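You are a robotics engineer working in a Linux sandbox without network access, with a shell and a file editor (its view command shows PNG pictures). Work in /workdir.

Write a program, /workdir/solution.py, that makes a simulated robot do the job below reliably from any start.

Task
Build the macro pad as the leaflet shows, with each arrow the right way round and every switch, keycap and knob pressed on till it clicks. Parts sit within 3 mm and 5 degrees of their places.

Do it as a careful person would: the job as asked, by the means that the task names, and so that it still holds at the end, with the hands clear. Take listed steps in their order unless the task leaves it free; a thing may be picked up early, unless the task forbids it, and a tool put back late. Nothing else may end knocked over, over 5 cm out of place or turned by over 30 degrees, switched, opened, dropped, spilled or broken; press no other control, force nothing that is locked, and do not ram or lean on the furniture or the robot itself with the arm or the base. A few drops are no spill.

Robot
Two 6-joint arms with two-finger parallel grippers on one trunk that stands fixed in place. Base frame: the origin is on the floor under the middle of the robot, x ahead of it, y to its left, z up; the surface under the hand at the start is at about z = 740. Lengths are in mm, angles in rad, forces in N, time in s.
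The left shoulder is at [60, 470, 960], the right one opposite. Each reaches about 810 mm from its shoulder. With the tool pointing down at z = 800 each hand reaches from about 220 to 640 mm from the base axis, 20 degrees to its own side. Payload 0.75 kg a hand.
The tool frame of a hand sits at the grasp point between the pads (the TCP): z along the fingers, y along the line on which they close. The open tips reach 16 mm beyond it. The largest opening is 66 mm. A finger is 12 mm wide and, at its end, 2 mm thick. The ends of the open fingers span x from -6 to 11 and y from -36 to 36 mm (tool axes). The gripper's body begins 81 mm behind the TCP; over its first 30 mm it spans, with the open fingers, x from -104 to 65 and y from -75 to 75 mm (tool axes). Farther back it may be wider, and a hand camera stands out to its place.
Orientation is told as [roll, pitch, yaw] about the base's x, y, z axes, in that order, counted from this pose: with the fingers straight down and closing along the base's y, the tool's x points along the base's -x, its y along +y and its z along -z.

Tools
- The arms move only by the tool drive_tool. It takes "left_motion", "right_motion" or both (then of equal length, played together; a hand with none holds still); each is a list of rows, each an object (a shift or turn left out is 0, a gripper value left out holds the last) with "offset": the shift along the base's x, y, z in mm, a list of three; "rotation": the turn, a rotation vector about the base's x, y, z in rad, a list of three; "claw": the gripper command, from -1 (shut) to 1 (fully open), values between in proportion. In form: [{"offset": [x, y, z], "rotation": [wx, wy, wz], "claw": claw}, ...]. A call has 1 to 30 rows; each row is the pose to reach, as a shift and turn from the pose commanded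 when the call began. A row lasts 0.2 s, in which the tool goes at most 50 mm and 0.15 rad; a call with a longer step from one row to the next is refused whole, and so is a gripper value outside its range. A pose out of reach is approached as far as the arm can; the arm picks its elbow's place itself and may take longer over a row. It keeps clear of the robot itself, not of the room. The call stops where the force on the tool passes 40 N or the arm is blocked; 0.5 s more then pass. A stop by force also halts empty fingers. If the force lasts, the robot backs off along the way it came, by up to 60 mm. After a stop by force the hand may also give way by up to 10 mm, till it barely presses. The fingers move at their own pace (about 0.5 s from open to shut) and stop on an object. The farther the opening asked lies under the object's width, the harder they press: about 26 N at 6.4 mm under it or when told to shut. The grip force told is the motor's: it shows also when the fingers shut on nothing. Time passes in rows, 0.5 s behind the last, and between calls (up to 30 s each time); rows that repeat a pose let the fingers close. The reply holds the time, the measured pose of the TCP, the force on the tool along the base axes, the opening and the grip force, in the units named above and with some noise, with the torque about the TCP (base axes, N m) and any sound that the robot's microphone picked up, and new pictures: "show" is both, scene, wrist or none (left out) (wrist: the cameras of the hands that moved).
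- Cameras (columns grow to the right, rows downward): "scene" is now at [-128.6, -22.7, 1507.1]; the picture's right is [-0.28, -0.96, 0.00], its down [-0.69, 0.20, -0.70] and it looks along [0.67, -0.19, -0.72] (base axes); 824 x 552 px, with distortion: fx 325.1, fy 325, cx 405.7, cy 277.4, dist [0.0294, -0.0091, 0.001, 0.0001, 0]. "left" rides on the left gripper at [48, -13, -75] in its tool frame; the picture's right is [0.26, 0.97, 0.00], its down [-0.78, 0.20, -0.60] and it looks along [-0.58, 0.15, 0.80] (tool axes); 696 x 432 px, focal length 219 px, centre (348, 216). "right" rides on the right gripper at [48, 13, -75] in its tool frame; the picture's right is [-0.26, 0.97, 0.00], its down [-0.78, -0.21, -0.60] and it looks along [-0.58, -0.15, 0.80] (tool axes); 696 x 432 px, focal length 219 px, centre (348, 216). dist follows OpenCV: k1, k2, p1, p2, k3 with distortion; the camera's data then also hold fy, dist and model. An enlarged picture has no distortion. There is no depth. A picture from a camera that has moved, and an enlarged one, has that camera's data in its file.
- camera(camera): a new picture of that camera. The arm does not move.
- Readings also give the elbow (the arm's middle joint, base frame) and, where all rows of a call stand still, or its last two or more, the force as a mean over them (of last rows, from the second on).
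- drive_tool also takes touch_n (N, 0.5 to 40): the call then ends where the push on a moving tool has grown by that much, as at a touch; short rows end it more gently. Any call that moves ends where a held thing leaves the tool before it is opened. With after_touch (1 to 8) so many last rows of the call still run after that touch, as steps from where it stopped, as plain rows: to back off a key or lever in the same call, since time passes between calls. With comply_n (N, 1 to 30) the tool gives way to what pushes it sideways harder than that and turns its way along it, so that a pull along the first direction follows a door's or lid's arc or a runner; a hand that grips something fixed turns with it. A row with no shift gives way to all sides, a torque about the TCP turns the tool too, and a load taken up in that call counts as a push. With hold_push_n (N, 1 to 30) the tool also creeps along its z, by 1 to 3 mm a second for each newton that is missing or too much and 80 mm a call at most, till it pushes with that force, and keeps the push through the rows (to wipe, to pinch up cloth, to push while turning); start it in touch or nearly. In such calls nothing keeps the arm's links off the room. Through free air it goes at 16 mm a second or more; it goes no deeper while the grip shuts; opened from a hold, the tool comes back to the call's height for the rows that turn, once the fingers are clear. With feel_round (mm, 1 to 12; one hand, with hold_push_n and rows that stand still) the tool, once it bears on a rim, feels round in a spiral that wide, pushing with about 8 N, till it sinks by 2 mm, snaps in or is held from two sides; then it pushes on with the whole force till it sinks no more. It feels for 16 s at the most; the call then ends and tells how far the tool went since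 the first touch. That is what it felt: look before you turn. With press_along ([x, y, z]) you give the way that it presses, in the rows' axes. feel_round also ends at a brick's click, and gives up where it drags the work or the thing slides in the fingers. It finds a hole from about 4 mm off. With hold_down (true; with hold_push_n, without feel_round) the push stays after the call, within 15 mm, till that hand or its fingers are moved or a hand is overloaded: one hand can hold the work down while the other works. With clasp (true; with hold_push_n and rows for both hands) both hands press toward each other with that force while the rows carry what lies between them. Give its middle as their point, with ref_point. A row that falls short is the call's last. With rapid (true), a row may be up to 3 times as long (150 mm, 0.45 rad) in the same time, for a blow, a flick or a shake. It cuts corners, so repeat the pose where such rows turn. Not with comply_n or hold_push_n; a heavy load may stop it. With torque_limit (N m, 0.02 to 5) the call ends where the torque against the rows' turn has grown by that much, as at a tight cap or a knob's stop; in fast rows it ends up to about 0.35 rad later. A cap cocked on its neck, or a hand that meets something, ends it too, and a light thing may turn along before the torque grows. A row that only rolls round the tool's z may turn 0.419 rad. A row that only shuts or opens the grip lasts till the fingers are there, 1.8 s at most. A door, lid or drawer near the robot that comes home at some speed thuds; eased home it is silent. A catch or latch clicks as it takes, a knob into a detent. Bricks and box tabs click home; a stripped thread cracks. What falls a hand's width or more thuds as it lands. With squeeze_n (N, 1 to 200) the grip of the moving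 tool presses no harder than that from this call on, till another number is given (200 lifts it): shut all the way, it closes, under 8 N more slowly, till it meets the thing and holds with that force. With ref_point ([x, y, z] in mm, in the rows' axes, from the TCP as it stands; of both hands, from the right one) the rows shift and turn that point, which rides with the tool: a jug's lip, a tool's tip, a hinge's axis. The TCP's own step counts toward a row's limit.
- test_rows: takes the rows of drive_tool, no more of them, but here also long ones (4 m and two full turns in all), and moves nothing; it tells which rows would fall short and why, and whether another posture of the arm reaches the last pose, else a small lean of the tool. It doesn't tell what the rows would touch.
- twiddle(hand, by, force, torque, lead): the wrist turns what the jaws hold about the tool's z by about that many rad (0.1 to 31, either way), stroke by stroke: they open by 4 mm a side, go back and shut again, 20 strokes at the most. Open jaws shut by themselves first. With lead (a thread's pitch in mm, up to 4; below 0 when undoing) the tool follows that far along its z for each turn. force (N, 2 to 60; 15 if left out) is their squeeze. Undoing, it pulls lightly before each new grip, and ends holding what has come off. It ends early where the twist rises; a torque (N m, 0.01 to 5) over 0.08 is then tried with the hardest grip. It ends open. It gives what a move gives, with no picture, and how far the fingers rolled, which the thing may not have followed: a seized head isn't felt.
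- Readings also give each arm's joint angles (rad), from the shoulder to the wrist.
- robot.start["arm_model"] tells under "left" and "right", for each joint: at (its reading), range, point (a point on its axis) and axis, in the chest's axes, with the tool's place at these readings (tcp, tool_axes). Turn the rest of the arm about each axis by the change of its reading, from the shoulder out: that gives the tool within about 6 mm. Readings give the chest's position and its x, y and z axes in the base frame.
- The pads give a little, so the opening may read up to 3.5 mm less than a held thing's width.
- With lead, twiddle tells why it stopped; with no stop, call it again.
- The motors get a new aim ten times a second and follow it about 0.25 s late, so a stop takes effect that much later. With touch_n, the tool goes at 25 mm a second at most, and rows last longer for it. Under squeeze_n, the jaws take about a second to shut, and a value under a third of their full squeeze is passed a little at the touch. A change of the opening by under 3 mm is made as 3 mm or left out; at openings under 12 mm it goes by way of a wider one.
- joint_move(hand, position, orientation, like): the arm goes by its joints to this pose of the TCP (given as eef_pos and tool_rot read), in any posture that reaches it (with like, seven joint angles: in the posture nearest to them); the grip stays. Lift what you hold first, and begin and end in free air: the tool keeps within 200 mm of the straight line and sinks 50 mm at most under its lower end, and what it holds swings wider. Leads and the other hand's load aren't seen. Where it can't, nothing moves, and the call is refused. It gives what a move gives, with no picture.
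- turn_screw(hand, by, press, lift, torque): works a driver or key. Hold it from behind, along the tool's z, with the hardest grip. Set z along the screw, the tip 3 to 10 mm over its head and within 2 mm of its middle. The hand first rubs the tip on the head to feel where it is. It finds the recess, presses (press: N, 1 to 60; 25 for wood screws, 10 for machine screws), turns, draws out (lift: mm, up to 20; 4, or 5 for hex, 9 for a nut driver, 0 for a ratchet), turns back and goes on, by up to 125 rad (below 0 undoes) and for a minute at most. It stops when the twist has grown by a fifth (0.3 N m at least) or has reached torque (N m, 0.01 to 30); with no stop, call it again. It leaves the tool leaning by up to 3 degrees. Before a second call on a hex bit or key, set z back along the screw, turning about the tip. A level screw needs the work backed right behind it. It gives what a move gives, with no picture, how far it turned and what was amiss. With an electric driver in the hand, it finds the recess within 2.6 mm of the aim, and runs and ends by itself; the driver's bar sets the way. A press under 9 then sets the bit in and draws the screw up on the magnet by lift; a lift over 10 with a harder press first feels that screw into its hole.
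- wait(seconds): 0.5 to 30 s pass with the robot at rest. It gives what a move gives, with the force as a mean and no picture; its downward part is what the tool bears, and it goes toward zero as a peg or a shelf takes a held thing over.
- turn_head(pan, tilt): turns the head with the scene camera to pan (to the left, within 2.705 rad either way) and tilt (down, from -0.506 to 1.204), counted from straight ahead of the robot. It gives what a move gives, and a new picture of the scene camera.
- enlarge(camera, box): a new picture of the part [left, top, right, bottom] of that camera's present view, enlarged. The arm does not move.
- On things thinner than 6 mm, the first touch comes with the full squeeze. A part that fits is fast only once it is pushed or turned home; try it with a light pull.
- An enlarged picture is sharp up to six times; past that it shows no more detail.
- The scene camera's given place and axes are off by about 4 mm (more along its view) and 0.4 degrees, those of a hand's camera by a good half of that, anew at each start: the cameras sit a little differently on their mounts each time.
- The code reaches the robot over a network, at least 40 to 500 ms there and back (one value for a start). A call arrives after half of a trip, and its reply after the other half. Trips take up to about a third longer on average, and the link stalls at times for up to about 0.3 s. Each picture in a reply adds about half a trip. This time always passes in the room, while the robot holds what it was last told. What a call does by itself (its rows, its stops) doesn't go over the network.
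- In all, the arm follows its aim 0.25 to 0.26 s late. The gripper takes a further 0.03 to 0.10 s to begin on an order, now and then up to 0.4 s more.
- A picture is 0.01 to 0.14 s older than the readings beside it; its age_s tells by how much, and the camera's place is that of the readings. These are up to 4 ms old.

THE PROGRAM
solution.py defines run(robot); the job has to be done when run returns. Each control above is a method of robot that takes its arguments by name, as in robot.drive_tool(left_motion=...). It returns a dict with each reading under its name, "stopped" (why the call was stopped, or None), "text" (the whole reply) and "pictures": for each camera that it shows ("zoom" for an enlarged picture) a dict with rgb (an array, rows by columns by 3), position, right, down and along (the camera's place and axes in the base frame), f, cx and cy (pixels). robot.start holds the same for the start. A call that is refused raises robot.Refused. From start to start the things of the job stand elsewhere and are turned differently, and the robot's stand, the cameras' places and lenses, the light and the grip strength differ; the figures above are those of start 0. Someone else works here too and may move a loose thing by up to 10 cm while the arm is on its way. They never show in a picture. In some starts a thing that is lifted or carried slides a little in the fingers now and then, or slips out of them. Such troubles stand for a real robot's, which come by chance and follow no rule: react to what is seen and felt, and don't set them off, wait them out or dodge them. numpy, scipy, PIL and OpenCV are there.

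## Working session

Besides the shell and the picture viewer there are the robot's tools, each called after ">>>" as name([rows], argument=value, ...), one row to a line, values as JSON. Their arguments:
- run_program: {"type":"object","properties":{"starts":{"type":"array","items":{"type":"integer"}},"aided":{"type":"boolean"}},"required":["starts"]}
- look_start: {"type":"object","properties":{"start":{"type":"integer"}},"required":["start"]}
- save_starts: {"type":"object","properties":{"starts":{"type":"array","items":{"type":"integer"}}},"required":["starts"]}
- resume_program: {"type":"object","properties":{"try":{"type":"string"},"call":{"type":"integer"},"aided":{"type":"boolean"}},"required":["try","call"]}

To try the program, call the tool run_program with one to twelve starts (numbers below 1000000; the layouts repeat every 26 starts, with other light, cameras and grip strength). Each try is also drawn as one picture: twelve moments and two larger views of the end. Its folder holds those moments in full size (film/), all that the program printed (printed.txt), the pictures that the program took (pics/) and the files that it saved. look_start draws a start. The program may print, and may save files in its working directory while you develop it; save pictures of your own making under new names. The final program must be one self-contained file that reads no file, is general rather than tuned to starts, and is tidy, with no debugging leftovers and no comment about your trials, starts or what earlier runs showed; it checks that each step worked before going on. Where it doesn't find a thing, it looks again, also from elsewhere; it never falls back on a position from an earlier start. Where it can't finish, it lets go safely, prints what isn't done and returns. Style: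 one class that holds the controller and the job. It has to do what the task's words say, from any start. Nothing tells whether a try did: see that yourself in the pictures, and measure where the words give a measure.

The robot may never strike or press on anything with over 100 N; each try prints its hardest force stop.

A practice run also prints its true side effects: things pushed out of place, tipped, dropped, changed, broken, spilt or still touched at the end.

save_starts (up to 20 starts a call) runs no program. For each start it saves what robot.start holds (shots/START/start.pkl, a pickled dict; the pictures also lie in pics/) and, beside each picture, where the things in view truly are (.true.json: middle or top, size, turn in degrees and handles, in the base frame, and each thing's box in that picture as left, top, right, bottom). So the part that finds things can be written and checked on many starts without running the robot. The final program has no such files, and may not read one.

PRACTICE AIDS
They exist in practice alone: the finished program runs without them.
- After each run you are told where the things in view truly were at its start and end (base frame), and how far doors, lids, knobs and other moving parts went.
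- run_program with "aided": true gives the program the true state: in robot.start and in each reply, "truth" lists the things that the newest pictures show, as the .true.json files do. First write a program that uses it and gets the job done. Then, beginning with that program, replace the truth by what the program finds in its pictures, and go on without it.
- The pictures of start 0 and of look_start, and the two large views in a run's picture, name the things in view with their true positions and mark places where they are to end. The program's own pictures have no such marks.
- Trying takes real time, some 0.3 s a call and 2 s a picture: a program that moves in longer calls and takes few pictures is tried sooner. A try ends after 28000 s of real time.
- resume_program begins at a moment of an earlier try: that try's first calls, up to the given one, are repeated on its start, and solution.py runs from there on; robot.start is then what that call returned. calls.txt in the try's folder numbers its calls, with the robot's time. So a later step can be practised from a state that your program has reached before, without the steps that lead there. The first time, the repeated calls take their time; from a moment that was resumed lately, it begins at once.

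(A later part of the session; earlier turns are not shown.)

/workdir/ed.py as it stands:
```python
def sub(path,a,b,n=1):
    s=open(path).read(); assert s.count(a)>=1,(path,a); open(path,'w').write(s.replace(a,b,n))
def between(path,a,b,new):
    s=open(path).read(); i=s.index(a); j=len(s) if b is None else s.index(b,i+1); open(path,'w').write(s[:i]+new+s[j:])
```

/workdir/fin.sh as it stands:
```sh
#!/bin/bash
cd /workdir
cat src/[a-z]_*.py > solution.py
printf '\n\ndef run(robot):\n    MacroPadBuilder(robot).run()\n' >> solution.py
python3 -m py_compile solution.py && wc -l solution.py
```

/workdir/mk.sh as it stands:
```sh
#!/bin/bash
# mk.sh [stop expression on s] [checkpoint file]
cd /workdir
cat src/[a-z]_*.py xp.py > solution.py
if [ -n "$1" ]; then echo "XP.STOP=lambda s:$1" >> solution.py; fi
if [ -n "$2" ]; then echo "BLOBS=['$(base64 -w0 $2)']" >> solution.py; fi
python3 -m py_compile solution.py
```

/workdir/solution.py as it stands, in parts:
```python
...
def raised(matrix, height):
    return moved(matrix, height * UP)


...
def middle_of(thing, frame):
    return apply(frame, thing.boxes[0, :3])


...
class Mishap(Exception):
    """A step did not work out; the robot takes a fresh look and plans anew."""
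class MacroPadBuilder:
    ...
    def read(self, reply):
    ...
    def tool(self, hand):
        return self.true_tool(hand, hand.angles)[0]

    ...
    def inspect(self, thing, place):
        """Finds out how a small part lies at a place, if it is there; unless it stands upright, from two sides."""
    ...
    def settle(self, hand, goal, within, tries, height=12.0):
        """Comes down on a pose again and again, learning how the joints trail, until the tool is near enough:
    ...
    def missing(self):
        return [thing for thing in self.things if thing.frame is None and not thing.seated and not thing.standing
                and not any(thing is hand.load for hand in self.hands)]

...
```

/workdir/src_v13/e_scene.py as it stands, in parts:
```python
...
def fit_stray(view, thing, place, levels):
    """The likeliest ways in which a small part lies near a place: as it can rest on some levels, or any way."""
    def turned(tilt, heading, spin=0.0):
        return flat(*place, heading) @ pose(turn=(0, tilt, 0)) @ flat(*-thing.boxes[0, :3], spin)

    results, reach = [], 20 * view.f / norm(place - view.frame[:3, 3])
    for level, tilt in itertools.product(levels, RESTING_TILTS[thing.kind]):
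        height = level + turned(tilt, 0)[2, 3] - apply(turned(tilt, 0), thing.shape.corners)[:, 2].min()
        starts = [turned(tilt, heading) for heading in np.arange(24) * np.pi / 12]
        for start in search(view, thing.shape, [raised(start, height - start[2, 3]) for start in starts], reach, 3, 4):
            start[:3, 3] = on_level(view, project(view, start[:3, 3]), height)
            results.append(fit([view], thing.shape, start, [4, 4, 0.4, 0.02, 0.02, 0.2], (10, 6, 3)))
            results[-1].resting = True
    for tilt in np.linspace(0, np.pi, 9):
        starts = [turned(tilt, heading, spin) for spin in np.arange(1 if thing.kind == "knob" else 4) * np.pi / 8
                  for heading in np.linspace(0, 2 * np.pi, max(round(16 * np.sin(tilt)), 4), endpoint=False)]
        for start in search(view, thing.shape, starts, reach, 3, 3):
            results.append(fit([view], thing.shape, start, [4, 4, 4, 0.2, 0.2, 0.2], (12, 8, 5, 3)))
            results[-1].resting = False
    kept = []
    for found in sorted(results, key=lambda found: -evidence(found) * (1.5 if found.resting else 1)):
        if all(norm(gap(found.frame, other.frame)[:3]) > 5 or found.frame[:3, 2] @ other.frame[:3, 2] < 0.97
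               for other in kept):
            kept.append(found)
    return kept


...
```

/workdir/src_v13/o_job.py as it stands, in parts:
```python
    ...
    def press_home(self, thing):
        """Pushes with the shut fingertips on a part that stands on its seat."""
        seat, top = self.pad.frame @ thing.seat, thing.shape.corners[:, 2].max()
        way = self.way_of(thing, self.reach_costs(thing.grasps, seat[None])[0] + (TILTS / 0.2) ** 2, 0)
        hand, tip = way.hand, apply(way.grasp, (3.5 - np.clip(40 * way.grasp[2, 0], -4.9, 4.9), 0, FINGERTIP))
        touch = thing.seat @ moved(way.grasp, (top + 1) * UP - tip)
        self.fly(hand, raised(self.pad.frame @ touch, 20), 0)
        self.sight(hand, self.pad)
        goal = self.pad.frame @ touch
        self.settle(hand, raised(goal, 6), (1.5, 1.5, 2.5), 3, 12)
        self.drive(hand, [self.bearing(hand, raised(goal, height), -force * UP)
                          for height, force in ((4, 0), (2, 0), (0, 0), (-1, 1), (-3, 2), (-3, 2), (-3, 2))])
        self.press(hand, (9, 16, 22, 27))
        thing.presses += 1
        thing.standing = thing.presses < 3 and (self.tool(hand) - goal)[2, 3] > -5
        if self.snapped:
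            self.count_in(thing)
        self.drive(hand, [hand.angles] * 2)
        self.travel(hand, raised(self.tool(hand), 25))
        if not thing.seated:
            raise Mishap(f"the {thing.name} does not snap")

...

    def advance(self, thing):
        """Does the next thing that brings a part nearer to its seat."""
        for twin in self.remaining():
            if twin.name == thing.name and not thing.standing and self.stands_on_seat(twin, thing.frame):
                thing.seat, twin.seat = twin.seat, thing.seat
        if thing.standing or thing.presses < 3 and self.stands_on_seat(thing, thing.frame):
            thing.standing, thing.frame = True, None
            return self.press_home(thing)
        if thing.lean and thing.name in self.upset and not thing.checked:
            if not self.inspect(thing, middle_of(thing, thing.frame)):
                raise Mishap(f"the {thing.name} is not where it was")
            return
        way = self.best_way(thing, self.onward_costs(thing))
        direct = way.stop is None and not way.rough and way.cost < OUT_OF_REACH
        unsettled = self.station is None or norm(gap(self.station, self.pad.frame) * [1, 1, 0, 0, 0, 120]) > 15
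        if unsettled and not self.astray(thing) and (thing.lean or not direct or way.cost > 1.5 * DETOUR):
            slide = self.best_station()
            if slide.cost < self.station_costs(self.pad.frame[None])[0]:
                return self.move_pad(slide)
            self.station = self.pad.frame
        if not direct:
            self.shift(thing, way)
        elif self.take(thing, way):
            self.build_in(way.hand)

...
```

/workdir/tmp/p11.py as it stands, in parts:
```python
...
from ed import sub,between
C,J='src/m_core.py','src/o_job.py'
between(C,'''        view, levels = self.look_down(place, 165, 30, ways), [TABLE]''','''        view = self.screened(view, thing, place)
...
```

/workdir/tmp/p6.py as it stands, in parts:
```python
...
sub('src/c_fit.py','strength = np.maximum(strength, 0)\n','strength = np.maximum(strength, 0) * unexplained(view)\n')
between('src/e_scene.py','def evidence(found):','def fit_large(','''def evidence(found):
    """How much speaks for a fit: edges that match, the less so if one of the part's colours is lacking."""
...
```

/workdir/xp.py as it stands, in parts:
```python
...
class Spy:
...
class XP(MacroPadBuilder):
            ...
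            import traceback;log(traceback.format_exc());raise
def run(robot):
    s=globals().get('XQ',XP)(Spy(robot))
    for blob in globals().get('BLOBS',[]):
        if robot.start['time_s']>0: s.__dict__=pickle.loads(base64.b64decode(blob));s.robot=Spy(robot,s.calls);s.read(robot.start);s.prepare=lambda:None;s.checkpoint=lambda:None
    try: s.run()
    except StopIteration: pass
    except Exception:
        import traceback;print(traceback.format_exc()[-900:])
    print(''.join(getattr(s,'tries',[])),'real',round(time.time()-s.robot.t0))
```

```bash
cd /workdir && cat > tmp/p13.py <<'E'
def sub(path, old, new):
    s=open(path).read(); assert s.count(old)==1,(path,old,s.count(old)); open(path,'w').write(s.replace(old,new))
sub('src/e_scene.py','''        starts = [turned(tilt, heading, spin) for spin in np.arange(1 if thing.kind == "knob" else 4) * np.pi / 8
''','''        looks_alike = max(thing.symmetry, 4 if tilt > 1.3 else 1)
        starts = [turned(tilt, heading, spin) for spin in np.arange(16 // looks_alike) * np.pi / 8
''')
sub('src/o_job.py','''        self.settle(hand, raised(goal, 6), (1.5, 1.5, 2.5), 3, 12)
''','''        self.settle(hand, raised(goal, 6), (1.5, 1.5, 2.5), 3, 12)
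        thing.presses += 1
''')
sub('src/o_job.py','''        thing.presses += 1
        thing.standing = thing.presses < 3 and (self.tool(hand) - goal)[2, 3] > -5
''','')
sub('src/o_job.py','''    def advance(self, thing):
        """Does the next thing that brings a part nearer to its seat."""
''','''    def check_standing(self, thing):
        """Looks how a part lies that was left on its seat. If that does not show, it is given one press by feel."""
        seen = self.inspect(thing, middle_of(thing, self.pad.frame @ thing.seat))
        thing.standing = not seen and not thing.presses
        if thing in self.missing():
            self.fallen = True
            raise Mishap(f"the {thing.name} is not on its seat")

    def advance(self, thing):
        """Does the next thing that brings a part nearer to its seat."""
        if thing.standing and not self.snapped and (thing.presses or thing.kind == "switch"):
            self.check_standing(thing)
''')
E
python tmp/p13.py && ./fin.sh && awk 'length>120' solution.py; for r in 1056 300 301 302 304; do echo == $r; awk '/take (board|plate)/{p=1} /laid/{print; p=0} p&&/rel|load|take/' runs/052_start$r/log.txt | cut -c1-150 | grep -B5 "laid.*False" | head -7; done
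```

```text
2176 solution.py
== 1056
      rel 94 [ 0.2  1.3  7.1  0.1 -0.4 -0.1] F [-1.3  2.1  0.7] o 4.7
      rel 95 [-1.1  0.4 10.3  0.   0.  -0.2] F [ 0.3 -1.3  0.4] o 4.7
      rel 96 [ 0.3 -0.2 12.4 -0.3  0.2  0.1] F [ 0.1 -1.   0.8] o 4.7
      rel 97 [-0.5 -1.7  5.3  0.1  0.6  0.1] F [-2.6  3.5  8.5] o 4.7
      rel 98 [-0.2 -2.   6.3  0.2  0.7  0.1] F [-0.1  0.  -2.2] o 4.7
[102 242s] laid board [ 2.7 -0.4  4.   0.4 -3.6  0.4] False
[111 251s] take board right  tool tilt 0.22 lean -0.0 cost 0.5 at [405. -69. 754.] 72 tilt 4 stop None
== 300
    load [ 0.4 -0.1  0.9  0.7 -1.5 -0.7]  
      rel 63 [ 0.5 -1.4  9.2 -0.1 -0.   0.1] F [-3.8 -2.8  1. ] o 4.5
      rel 64 [ 0.  -0.1 10.6 -0.1  0.   0.1] F [-4.  -2.9  0.7] o 4.5
      rel 65 [-1.3  0.3  1.4 -0.   0.5  0.3] F [-3.7 -2.9  2.9] o 4.6
      rel 66 [-3.9  0.   4.7 -0.   1.   0.5] F [ 2.7  3.7 -1.5] o 4.5
[70 141s] laid board [-5.1  0.   2.1  0.9  5.4 -0.3] False
[78 148s] take board right  tool tilt 0.07 lean -0.01 cost 5.5 at [403. -45. 754.] -114 tilt 4 stop None
== 301
      rel 44 [-0.1 -1.  23.8  0.   0.1  0.1] F [ 0.4 -0.8  0.7] o 4.4
    load [ 0.8 -0.1  0.   0.1  0.6  0.3]  
      rel 46 [ 0.1 -0.  10.6 -0.1  0.3  0. ] F [ 0.4 -0.1  0.8] o 4.4
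      rel 47 [-1.1  0.5  0.1 -0.3  0.4 -0. ] F [ 0.7 -0.4  4.8] o 4.4
      rel 48 [-1.1  0.6  0.4 -0.4  0.5 -0. ] F [ 5.5 -6.8 -2. ] o 4.4
[52 90s] laid board [ 4.9  2.5 -0.4  1.5 -1.5 -0.3] False
== 302
      rel 124 [-1.3 -3.4 11.9 -0.5  0.2  0.3] F [ 1.1 -0.7  0.2] o 4.3
      rel 125 [ 0.3  1.8 10.2  0.2 -0.2 -0.3] F [-1.7  2.6  1. ] o 4.3
      rel 126 [ 0.5  0.6  8.8  0.2  0.1 -0.2] F [-3.9  2.8 -0.3] o 4.6
      rel 127 [-0.6 -4.5  6.1 -0.9  0.4  0.2] F [-0.5  1.   5.3] o 4.3
      rel 128 [-0.7 -6.6  7.  -1.2  0.5  0.5] F [ 1.2 -2.9 -2.3] o 4.3
[132 267s] laid board [-1.4 -7.6  3.5 -9.2  0.  -0.3] False
[141 276s] take board right  tool tilt 0.15 lean -0.13 cost 6.4 at [416. -75. 751.] 68 tilt 9 stop None
== 304
      rel 109 [ 0.9  1.4 23.5  6.7 -3.   0.2] F [ 1.1 -1.   0.9] o 55.3
    load [-0.2 -0.1  0.5  0.5  0.  -0. ]  
      rel 111 [ 2.3  1.8  8.8  6.6 -3.2  0.2] F [ 0.7 -0.5  0.2] o 55.3
      rel 112 [ 0.7 -1.3  2.   0.   0.2 -0.1] F [-6.6  5.9  7.5] o 55.3
      rel 113 [ 2.2 -1.3  3.8  0.   0.2  0. ] F [-0.6  0.1 -2.1] o 55.3
[117 227s] laid plate [ 3.2  0.5  3.   0.3 -3.4  0. ] False
[125 233s] take plate left  tool tilt 0.21 lean 0.01 cost 37.1 at [404.  47. 758.] -79 tilt 3 stop None
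```

```bash
cd /workdir && ls runs/052_start1056/*.ck | xargs -n1 basename | tr '\n' ' ' | cut -c1-500; ./mk.sh "len(s.remaining())<=12" runs/052_start1056/ck_0205.ck && echo ok
```

```text
ck_0034.ck ck_0069.ck ck_0080.ck ck_0111.ck ck_0138.ck ck_0165.ck ck_0184.ck ck_0205.ck ck_0226.ck ck_0245.ck ck_0265.ck ck_0283.ck ck_0303.ck ck_0321.ck ck_0346.ck ck_0361.ck ck_0364.ck ck_0375.ck ck_0378.ck ck_0397.ck ck_0401.ck ck_0412.ck ck_0416.ck ck_0435.ck ck_0439.ck ck_0452.ck ck_0457.ck ck_0476.ck ck_0480.ck ck_0492.ck ck_0496.ck ck_0516.ck ck_0520.ck ck_0531.ck ck_0534.ck ck_0568.ck ck_0575.ck ck_0591.ck ck_0627.ck ck_0645.ck ck_0663.ck ck_0681.ck ck_0699.ck ck_0718.ck ck_0736.ck ck_07
ok
```

>>> resume_program(try="052_start1056", call=205, aided=true)

```text
start 1056: the program crashed; ended at 472 s after 0 calls; force stops 0; side effects: none; picture: runs/053_start1056/film.png
truly, at the start (base frame, mm): macro pad case middle [528.0, -6.0, 750.0], turned 4.0 degrees; keypad circuit board middle [565.0, 82.0, 749.0], turned -177.0 degrees; switch plate middle [315.0, -53.0, 756.0], turned -113.0 degrees; key switch middle [454.0, 72.0, 748.0], turned -127.0 degrees; red keycap middle [499.0, -83.0, 746.0], turned -24.0 degrees; key switch middle [420.0, 34.0, 748.0], turned -110.0 degrees; orange keycap middle [554.0, -156.0, 746.0], turned 180.0 degrees; key switch middle [476.0, 217.0, 748.0], turned -64.0 degrees; yellow keycap middle [451.0, -145.0, 746.0], turned -95.0 degrees; key switch middle [390.0, 138.0, 748.0], turned -95.0 degrees; green keycap middle [445.0, -97.0, 746.0], turned -111.0 degrees; key switch middle [469.0, 144.0, 748.0], turned -59.0 degrees; blue keycap middle [387.0, -192.0, 746.0], turned 96.0 degrees; key switch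 middle [520.0, 180.0, 748.0], turned -102.0 degrees; purple keycap middle [512.0, -182.0, 746.0], turned 137.0 degrees; gold knob middle [611.0, 125.0, 748.0], turned 4.0 degrees
truly, at the end (base frame, mm): macro pad case middle [400.0, -75.0, 750.0], turned 69.0 degrees; keypad circuit board middle [397.0, -73.0, 761.0], turned 69.0 degrees; switch plate middle [397.0, -74.0, 756.0], turned 69.0 degrees; key switch middle [454.0, 72.0, 748.0], turned -127.0 degrees; red keycap middle [464.0, -204.0, 746.0], turned -103.0 degrees; key switch middle [394.0, -121.0, 762.0], turned 159.0 degrees; orange keycap middle [554.0, -156.0, 746.0], turned 180.0 degrees; key switch middle [389.0, -64.0, 767.0], turned 160.0 degrees; yellow keycap middle [451.0, -145.0, 746.0], turned -95.0 degrees; key switch middle [390.0, 138.0, 748.0], turned -95.0 degrees; green keycap middle [337.0, -159.0, 746.0], turned 31.0 degrees; key switch middle [469.0, 144.0, 748.0], turned -59.0 degrees; blue keycap middle [387.0, -192.0, 746.0], turned 96.0 degrees; key switch middle [520.0, 180.0, 748.0], turned -102.0 degrees; purple keycap middle [512.0, -182.0, 746.0], turned 137.0 degrees; gold knob middle [611.0, 125.0, 748.0], turned 4.0 degrees
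Traceback (most recent call last):
  File "solution.py", line 2279, in run
    s=globals().get('XQ',XP)(Spy(robot))
  File "solution.py", line 1020, in __init__
    hand.lens = view_of(start["pictures"][hand.name])
                        ~~~~~~~~~~~~~~~~~^^^^^^^^^^^
KeyError: 'left'
```

```bash
cd /workdir && python - <<'E'
from ed import sub
sub('xp.py',"    s=globals().get('XQ',XP)(Spy(robot))\n","    C=globals().get('XQ',XP);s=C.__new__(C) if robot.start['time_s']>0 else C(Spy(robot))\n")
E
./mk.sh "len(s.remaining())<=12" runs/052_start1056/ck_0205.ck && sed -i 's/^def run(robot):$/XQ=XP\ndef run(robot):/' solution.py && echo ok
```

```text
ok
```

>>> resume_program(try="052_start1056", call=205, aided=true)

```text
start 1056: the program ran to its end; ended at 554 s after 28 calls; force stops 0; side effects: none; picture: runs/054_start1056/film.png
truly, at the start (base frame, mm): macro pad case middle [528.0, -6.0, 750.0], turned 4.0 degrees; keypad circuit board middle [565.0, 82.0, 749.0], turned -177.0 degrees; switch plate middle [315.0, -53.0, 756.0], turned -113.0 degrees; key switch middle [454.0, 72.0, 748.0], turned -127.0 degrees; red keycap middle [499.0, -83.0, 746.0], turned -24.0 degrees; key switch middle [420.0, 34.0, 748.0], turned -110.0 degrees; orange keycap middle [554.0, -156.0, 746.0], turned 180.0 degrees; key switch middle [476.0, 217.0, 748.0], turned -64.0 degrees; yellow keycap middle [451.0, -145.0, 746.0], turned -95.0 degrees; key switch middle [390.0, 138.0, 748.0], turned -95.0 degrees; green keycap middle [445.0, -97.0, 746.0], turned -111.0 degrees; key switch middle [469.0, 144.0, 748.0], turned -59.0 degrees; blue keycap middle [387.0, -192.0, 746.0], turned 96.0 degrees; key switch middle [520.0, 180.0, 748.0],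 turned -102.0 degrees; purple keycap middle [512.0, -182.0, 746.0], turned 137.0 degrees; gold knob middle [611.0, 125.0, 748.0], turned 4.0 degrees
truly, at the end (base frame, mm): macro pad case middle [397.0, -76.0, 750.0], turned 70.0 degrees; keypad circuit board middle [395.0, -75.0, 761.0], turned 70.0 degrees; switch plate middle [395.0, -75.0, 756.0], turned 70.0 degrees; key switch middle [454.0, 72.0, 748.0], turned -127.0 degrees; red keycap middle [464.0, -204.0, 746.0], turned -103.0 degrees; key switch middle [392.0, -123.0, 762.0], turned 160.0 degrees; orange keycap middle [554.0, -156.0, 746.0], turned 180.0 degrees; key switch middle [384.0, -67.0, 762.0], turned 160.0 degrees; yellow keycap middle [451.0, -145.0, 746.0], turned -95.0 degrees; key switch middle [390.0, 138.0, 748.0], turned -95.0 degrees; green keycap middle [337.0, -159.0, 746.0], turned 31.0 degrees; key switch middle [469.0, 144.0, 748.0], turned -59.0 degrees; blue keycap middle [387.0, -192.0, 746.0], turned 96.0 degrees; key switch middle [520.0, 180.0, 748.0], turned -102.0 degrees; purple keycap middle [512.0, -182.0, 746.0], turned 137.0 degrees; gold knob middle [611.0, 125.0, 748.0], turned 4.0 degrees
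Not built in: switch, switch, switch, switch, orange, blue, red, green, yellow, purple, gold, silver
(cap drop in fly)B-B-B+P+s+s-s+ real 104
```

```bash
cd /workdir && grep -v "^      \(drv\|rel\)\|^     fit\|adopt\|^    load\|survey missing" runs/054_start1056/log.txt | cut -c1-200 | head -30; ./mk.sh "len(s.remaining())<=6" runs/052_start1056/ck_0627.ck
```

```text
     spot 211 switch [388. -63. 760.] [(0.59, 239, 0, 'R', [391.0, -63.0, 765.0]), (0.47, 209, 175, '', [391.0, -63.0, 764.0]), (0.35, 213, 16, '', [392.0, -63.0, 760.0])]
     spot 214 switch [391. -63. 765.] [(0.58, 213, 0, 'R', [391.0, -63.0, 765.0]), (0.44, 190, 179, '', [389.0, -64.0, 765.0]), (0.29, 205, 146, 'R', [387.0, -64.0, 768.0])]
[214 504s] inspect switch [388. -63. 760.] True ([391.0, -63.0, 765.0], 1) true ([389.0, -64.0, 767.0], 0, 160.0)
[214 504s] take switch right  tool tilt 0.01 lean 0.0 cost 0.1 at [391. -63. 759.] -20 tilt 1 stop None
[222 526s] feel switch span 526 q [ 0.89  0.82  1.25  0.    1.09 -0.32] tilt 0.01 ()
   !! 229 None heard: snap
[229 545s] pressed switch True
```

>>> resume_program(try="052_start1056", call=627, aided=true)

```text
start 1056: the program ran to its end; ended at 1681 s after 47 calls; force stops 4, the hardest at 49 N; side effects: none; picture: runs/055_start1056/film.png
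truly, at the start (base frame, mm): macro pad case middle [528.0, -6.0, 750.0], turned 4.0 degrees; keypad circuit board middle [565.0, 82.0, 749.0], turned -177.0 degrees; switch plate middle [315.0, -53.0, 756.0], turned -113.0 degrees; key switch middle [454.0, 72.0, 748.0], turned -127.0 degrees; red keycap middle [499.0, -83.0, 746.0], turned -24.0 degrees; key switch middle [420.0, 34.0, 748.0], turned -110.0 degrees; orange keycap middle [554.0, -156.0, 746.0], turned 180.0 degrees; key switch middle [476.0, 217.0, 748.0], turned -64.0 degrees; yellow keycap middle [451.0, -145.0, 746.0], turned -95.0 degrees; key switch middle [390.0, 138.0, 748.0], turned -95.0 degrees; green keycap middle [445.0, -97.0, 746.0], turned -111.0 degrees; key switch middle [469.0, 144.0, 748.0], turned -59.0 degrees; blue keycap middle [387.0, -192.0, 746.0], turned 96.0 degrees; key switch middle [520.0, 180.0, 748.0], turned -102.0 degrees; purple keycap middle [512.0, -182.0, 746.0], turned 137.0 degrees; gold knob middle [611.0, 125.0, 748.0], turned 4.0 degrees
truly, at the end (base frame, mm): macro pad case middle [388.0, -82.0, 750.0], turned 67.0 degrees; keypad circuit board middle [386.0, -81.0, 761.0], turned 67.0 degrees; switch plate middle [386.0, -81.0, 756.0], turned 67.0 degrees; key switch middle [391.0, -105.0, 762.0], turned 69.0 degrees; red keycap middle [464.0, -204.0, 746.0], turned -103.0 degrees; key switch middle [381.0, -128.0, 762.0], turned 157.0 degrees; orange keycap middle [366.0, -95.0, 769.0], turned 68.0 degrees; key switch middle [400.0, -82.0, 762.0], turned -112.0 degrees; yellow keycap middle [451.0, -145.0, 746.0], turned -95.0 degrees; key switch middle [376.0, -72.0, 762.0], turned -114.0 degrees; green keycap middle [337.0, -159.0, 746.0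], turned 31.0 degrees; key switch middle [356.0, -118.0, 762.0], turned -23.0 degrees; blue keycap middle [391.0, -105.0, 769.0], turned 68.0 degrees; key switch middle [366.0, -95.0, 762.0], turned 157.0 degrees; purple keycap middle [512.0, -182.0, 746.0], turned 137.0 degrees; gold knob middle [611.0, 125.0, 748.0], turned 4.0 degrees
Trouble: the orange is not where it was
Not built in: red, green, yellow, purple, gold, silver
(cap drop in fly)B-B-B+P+s+s-???s+s+s+s+s(switch drop in press)!c+c(cap drop in settle)c+ real 204
```

```bash
cd /workdir && grep -v "^      \(drv\|rel\)\|^     fit\|adopt\|^    load\|survey missing" runs/055_start1056/log.txt | cut -c1-200 | head -30
```

```text
[627 1541s] take orange right ROUGH tool tilt 0.6 lean 0.0 cost 33.6 at [ 362. -100.  775.] -17 tilt 152 stop None
[629 1548s] MISHAP the orange is not where it was
[629 1548s] RECOVER
     spot 642 orange [ 360. -101.  767.] [(0.61, 137, 38, '', [363.0, -101.0, 769.0]), (0.39, 183, 138, '', [365.0, -101.0, 769.0]), (0.37, 86, 91, '', [362.0, -99.0, 767.0])]
     spot 644 orange [ 363. -101.  769.] [(0.72, 104, 43, '', [364.0, -100.0, 768.0]), (0.41, 148, 112, '', [364.0, -100.0, 767.0]), (0.46, 109, 139, '', [365.0, -99.0, 771.0])]
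[644 1587s] inspect orange [ 360. -101.  767.] True ([363.0, -101.0, 769.0], 39) true ([360.0, -102.0, 769.0], 39, 51.0)
[644 1587s] take orange right ROUGH tool tilt 0.21 lean -0.15 cost 11.9 at [366. -98. 764.] 51 tilt 39 stop None
[649 1613s] free spot [ 412. -193.  742.] tilt 10
     spot 656 orange [ 413. -192.  746.] [(0.61, 169, 0, 'R', [414.0, -190.0, 746.0]), (0.44, 226, 176, '', [413.0, -190.0, 742.0]), (0.39, 225, 167, '', [413.0, -191.0, 742.0])]
[656 1630s] inspect orange [ 413. -192.  746.] True ([414.0, -190.0, 746.0], 0) true ([411.0, -191.0, 746.0], 0, 124.0)
[656 1630s] take orange right  tool tilt 0.0 lean 0.0 cost 0.3 at [ 414. -190.  740.] 124 tilt 0 stop None
[664 1652s] feel orange span 484 q [0.88 0.69 1.49 0.01 0.95 1.28] tilt 0.01 ()
   !! 670 None heard: snap
[670 1672s] pressed orange True
```

```bash
cd /workdir && ./fin.sh && cp solution.py final_v14.py && cp -r src src_v14 && awk 'length>120' solution.py; python -m pyflakes solution.py 2>&1 | head; grep -n "open(\|truth\|pickle\|print(" solution.py
```

```text
2176 solution.py
python3.13: No module named pyflakes
954:def footprint(boxes):
966:        rows, columns = bench_cells(apply(thing.frame, footprint(thing.boxes)))
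1634:        spare = room[bench_cells(apply_each(spots, footprint(thing.boxes)))].min(1)
1725:            points = apply(thing.frame, footprint(thing.boxes)) * [1, 1, 0] + TABLE * UP
1757:        room, outline = room_map([], self.clutter, self.front), footprint(self.pad.boxes[:2])
2150:                print(f"Trouble: {mishap}")
2166:        print(f"Not built in: {left}" if left else "The macro pad is built.")
```

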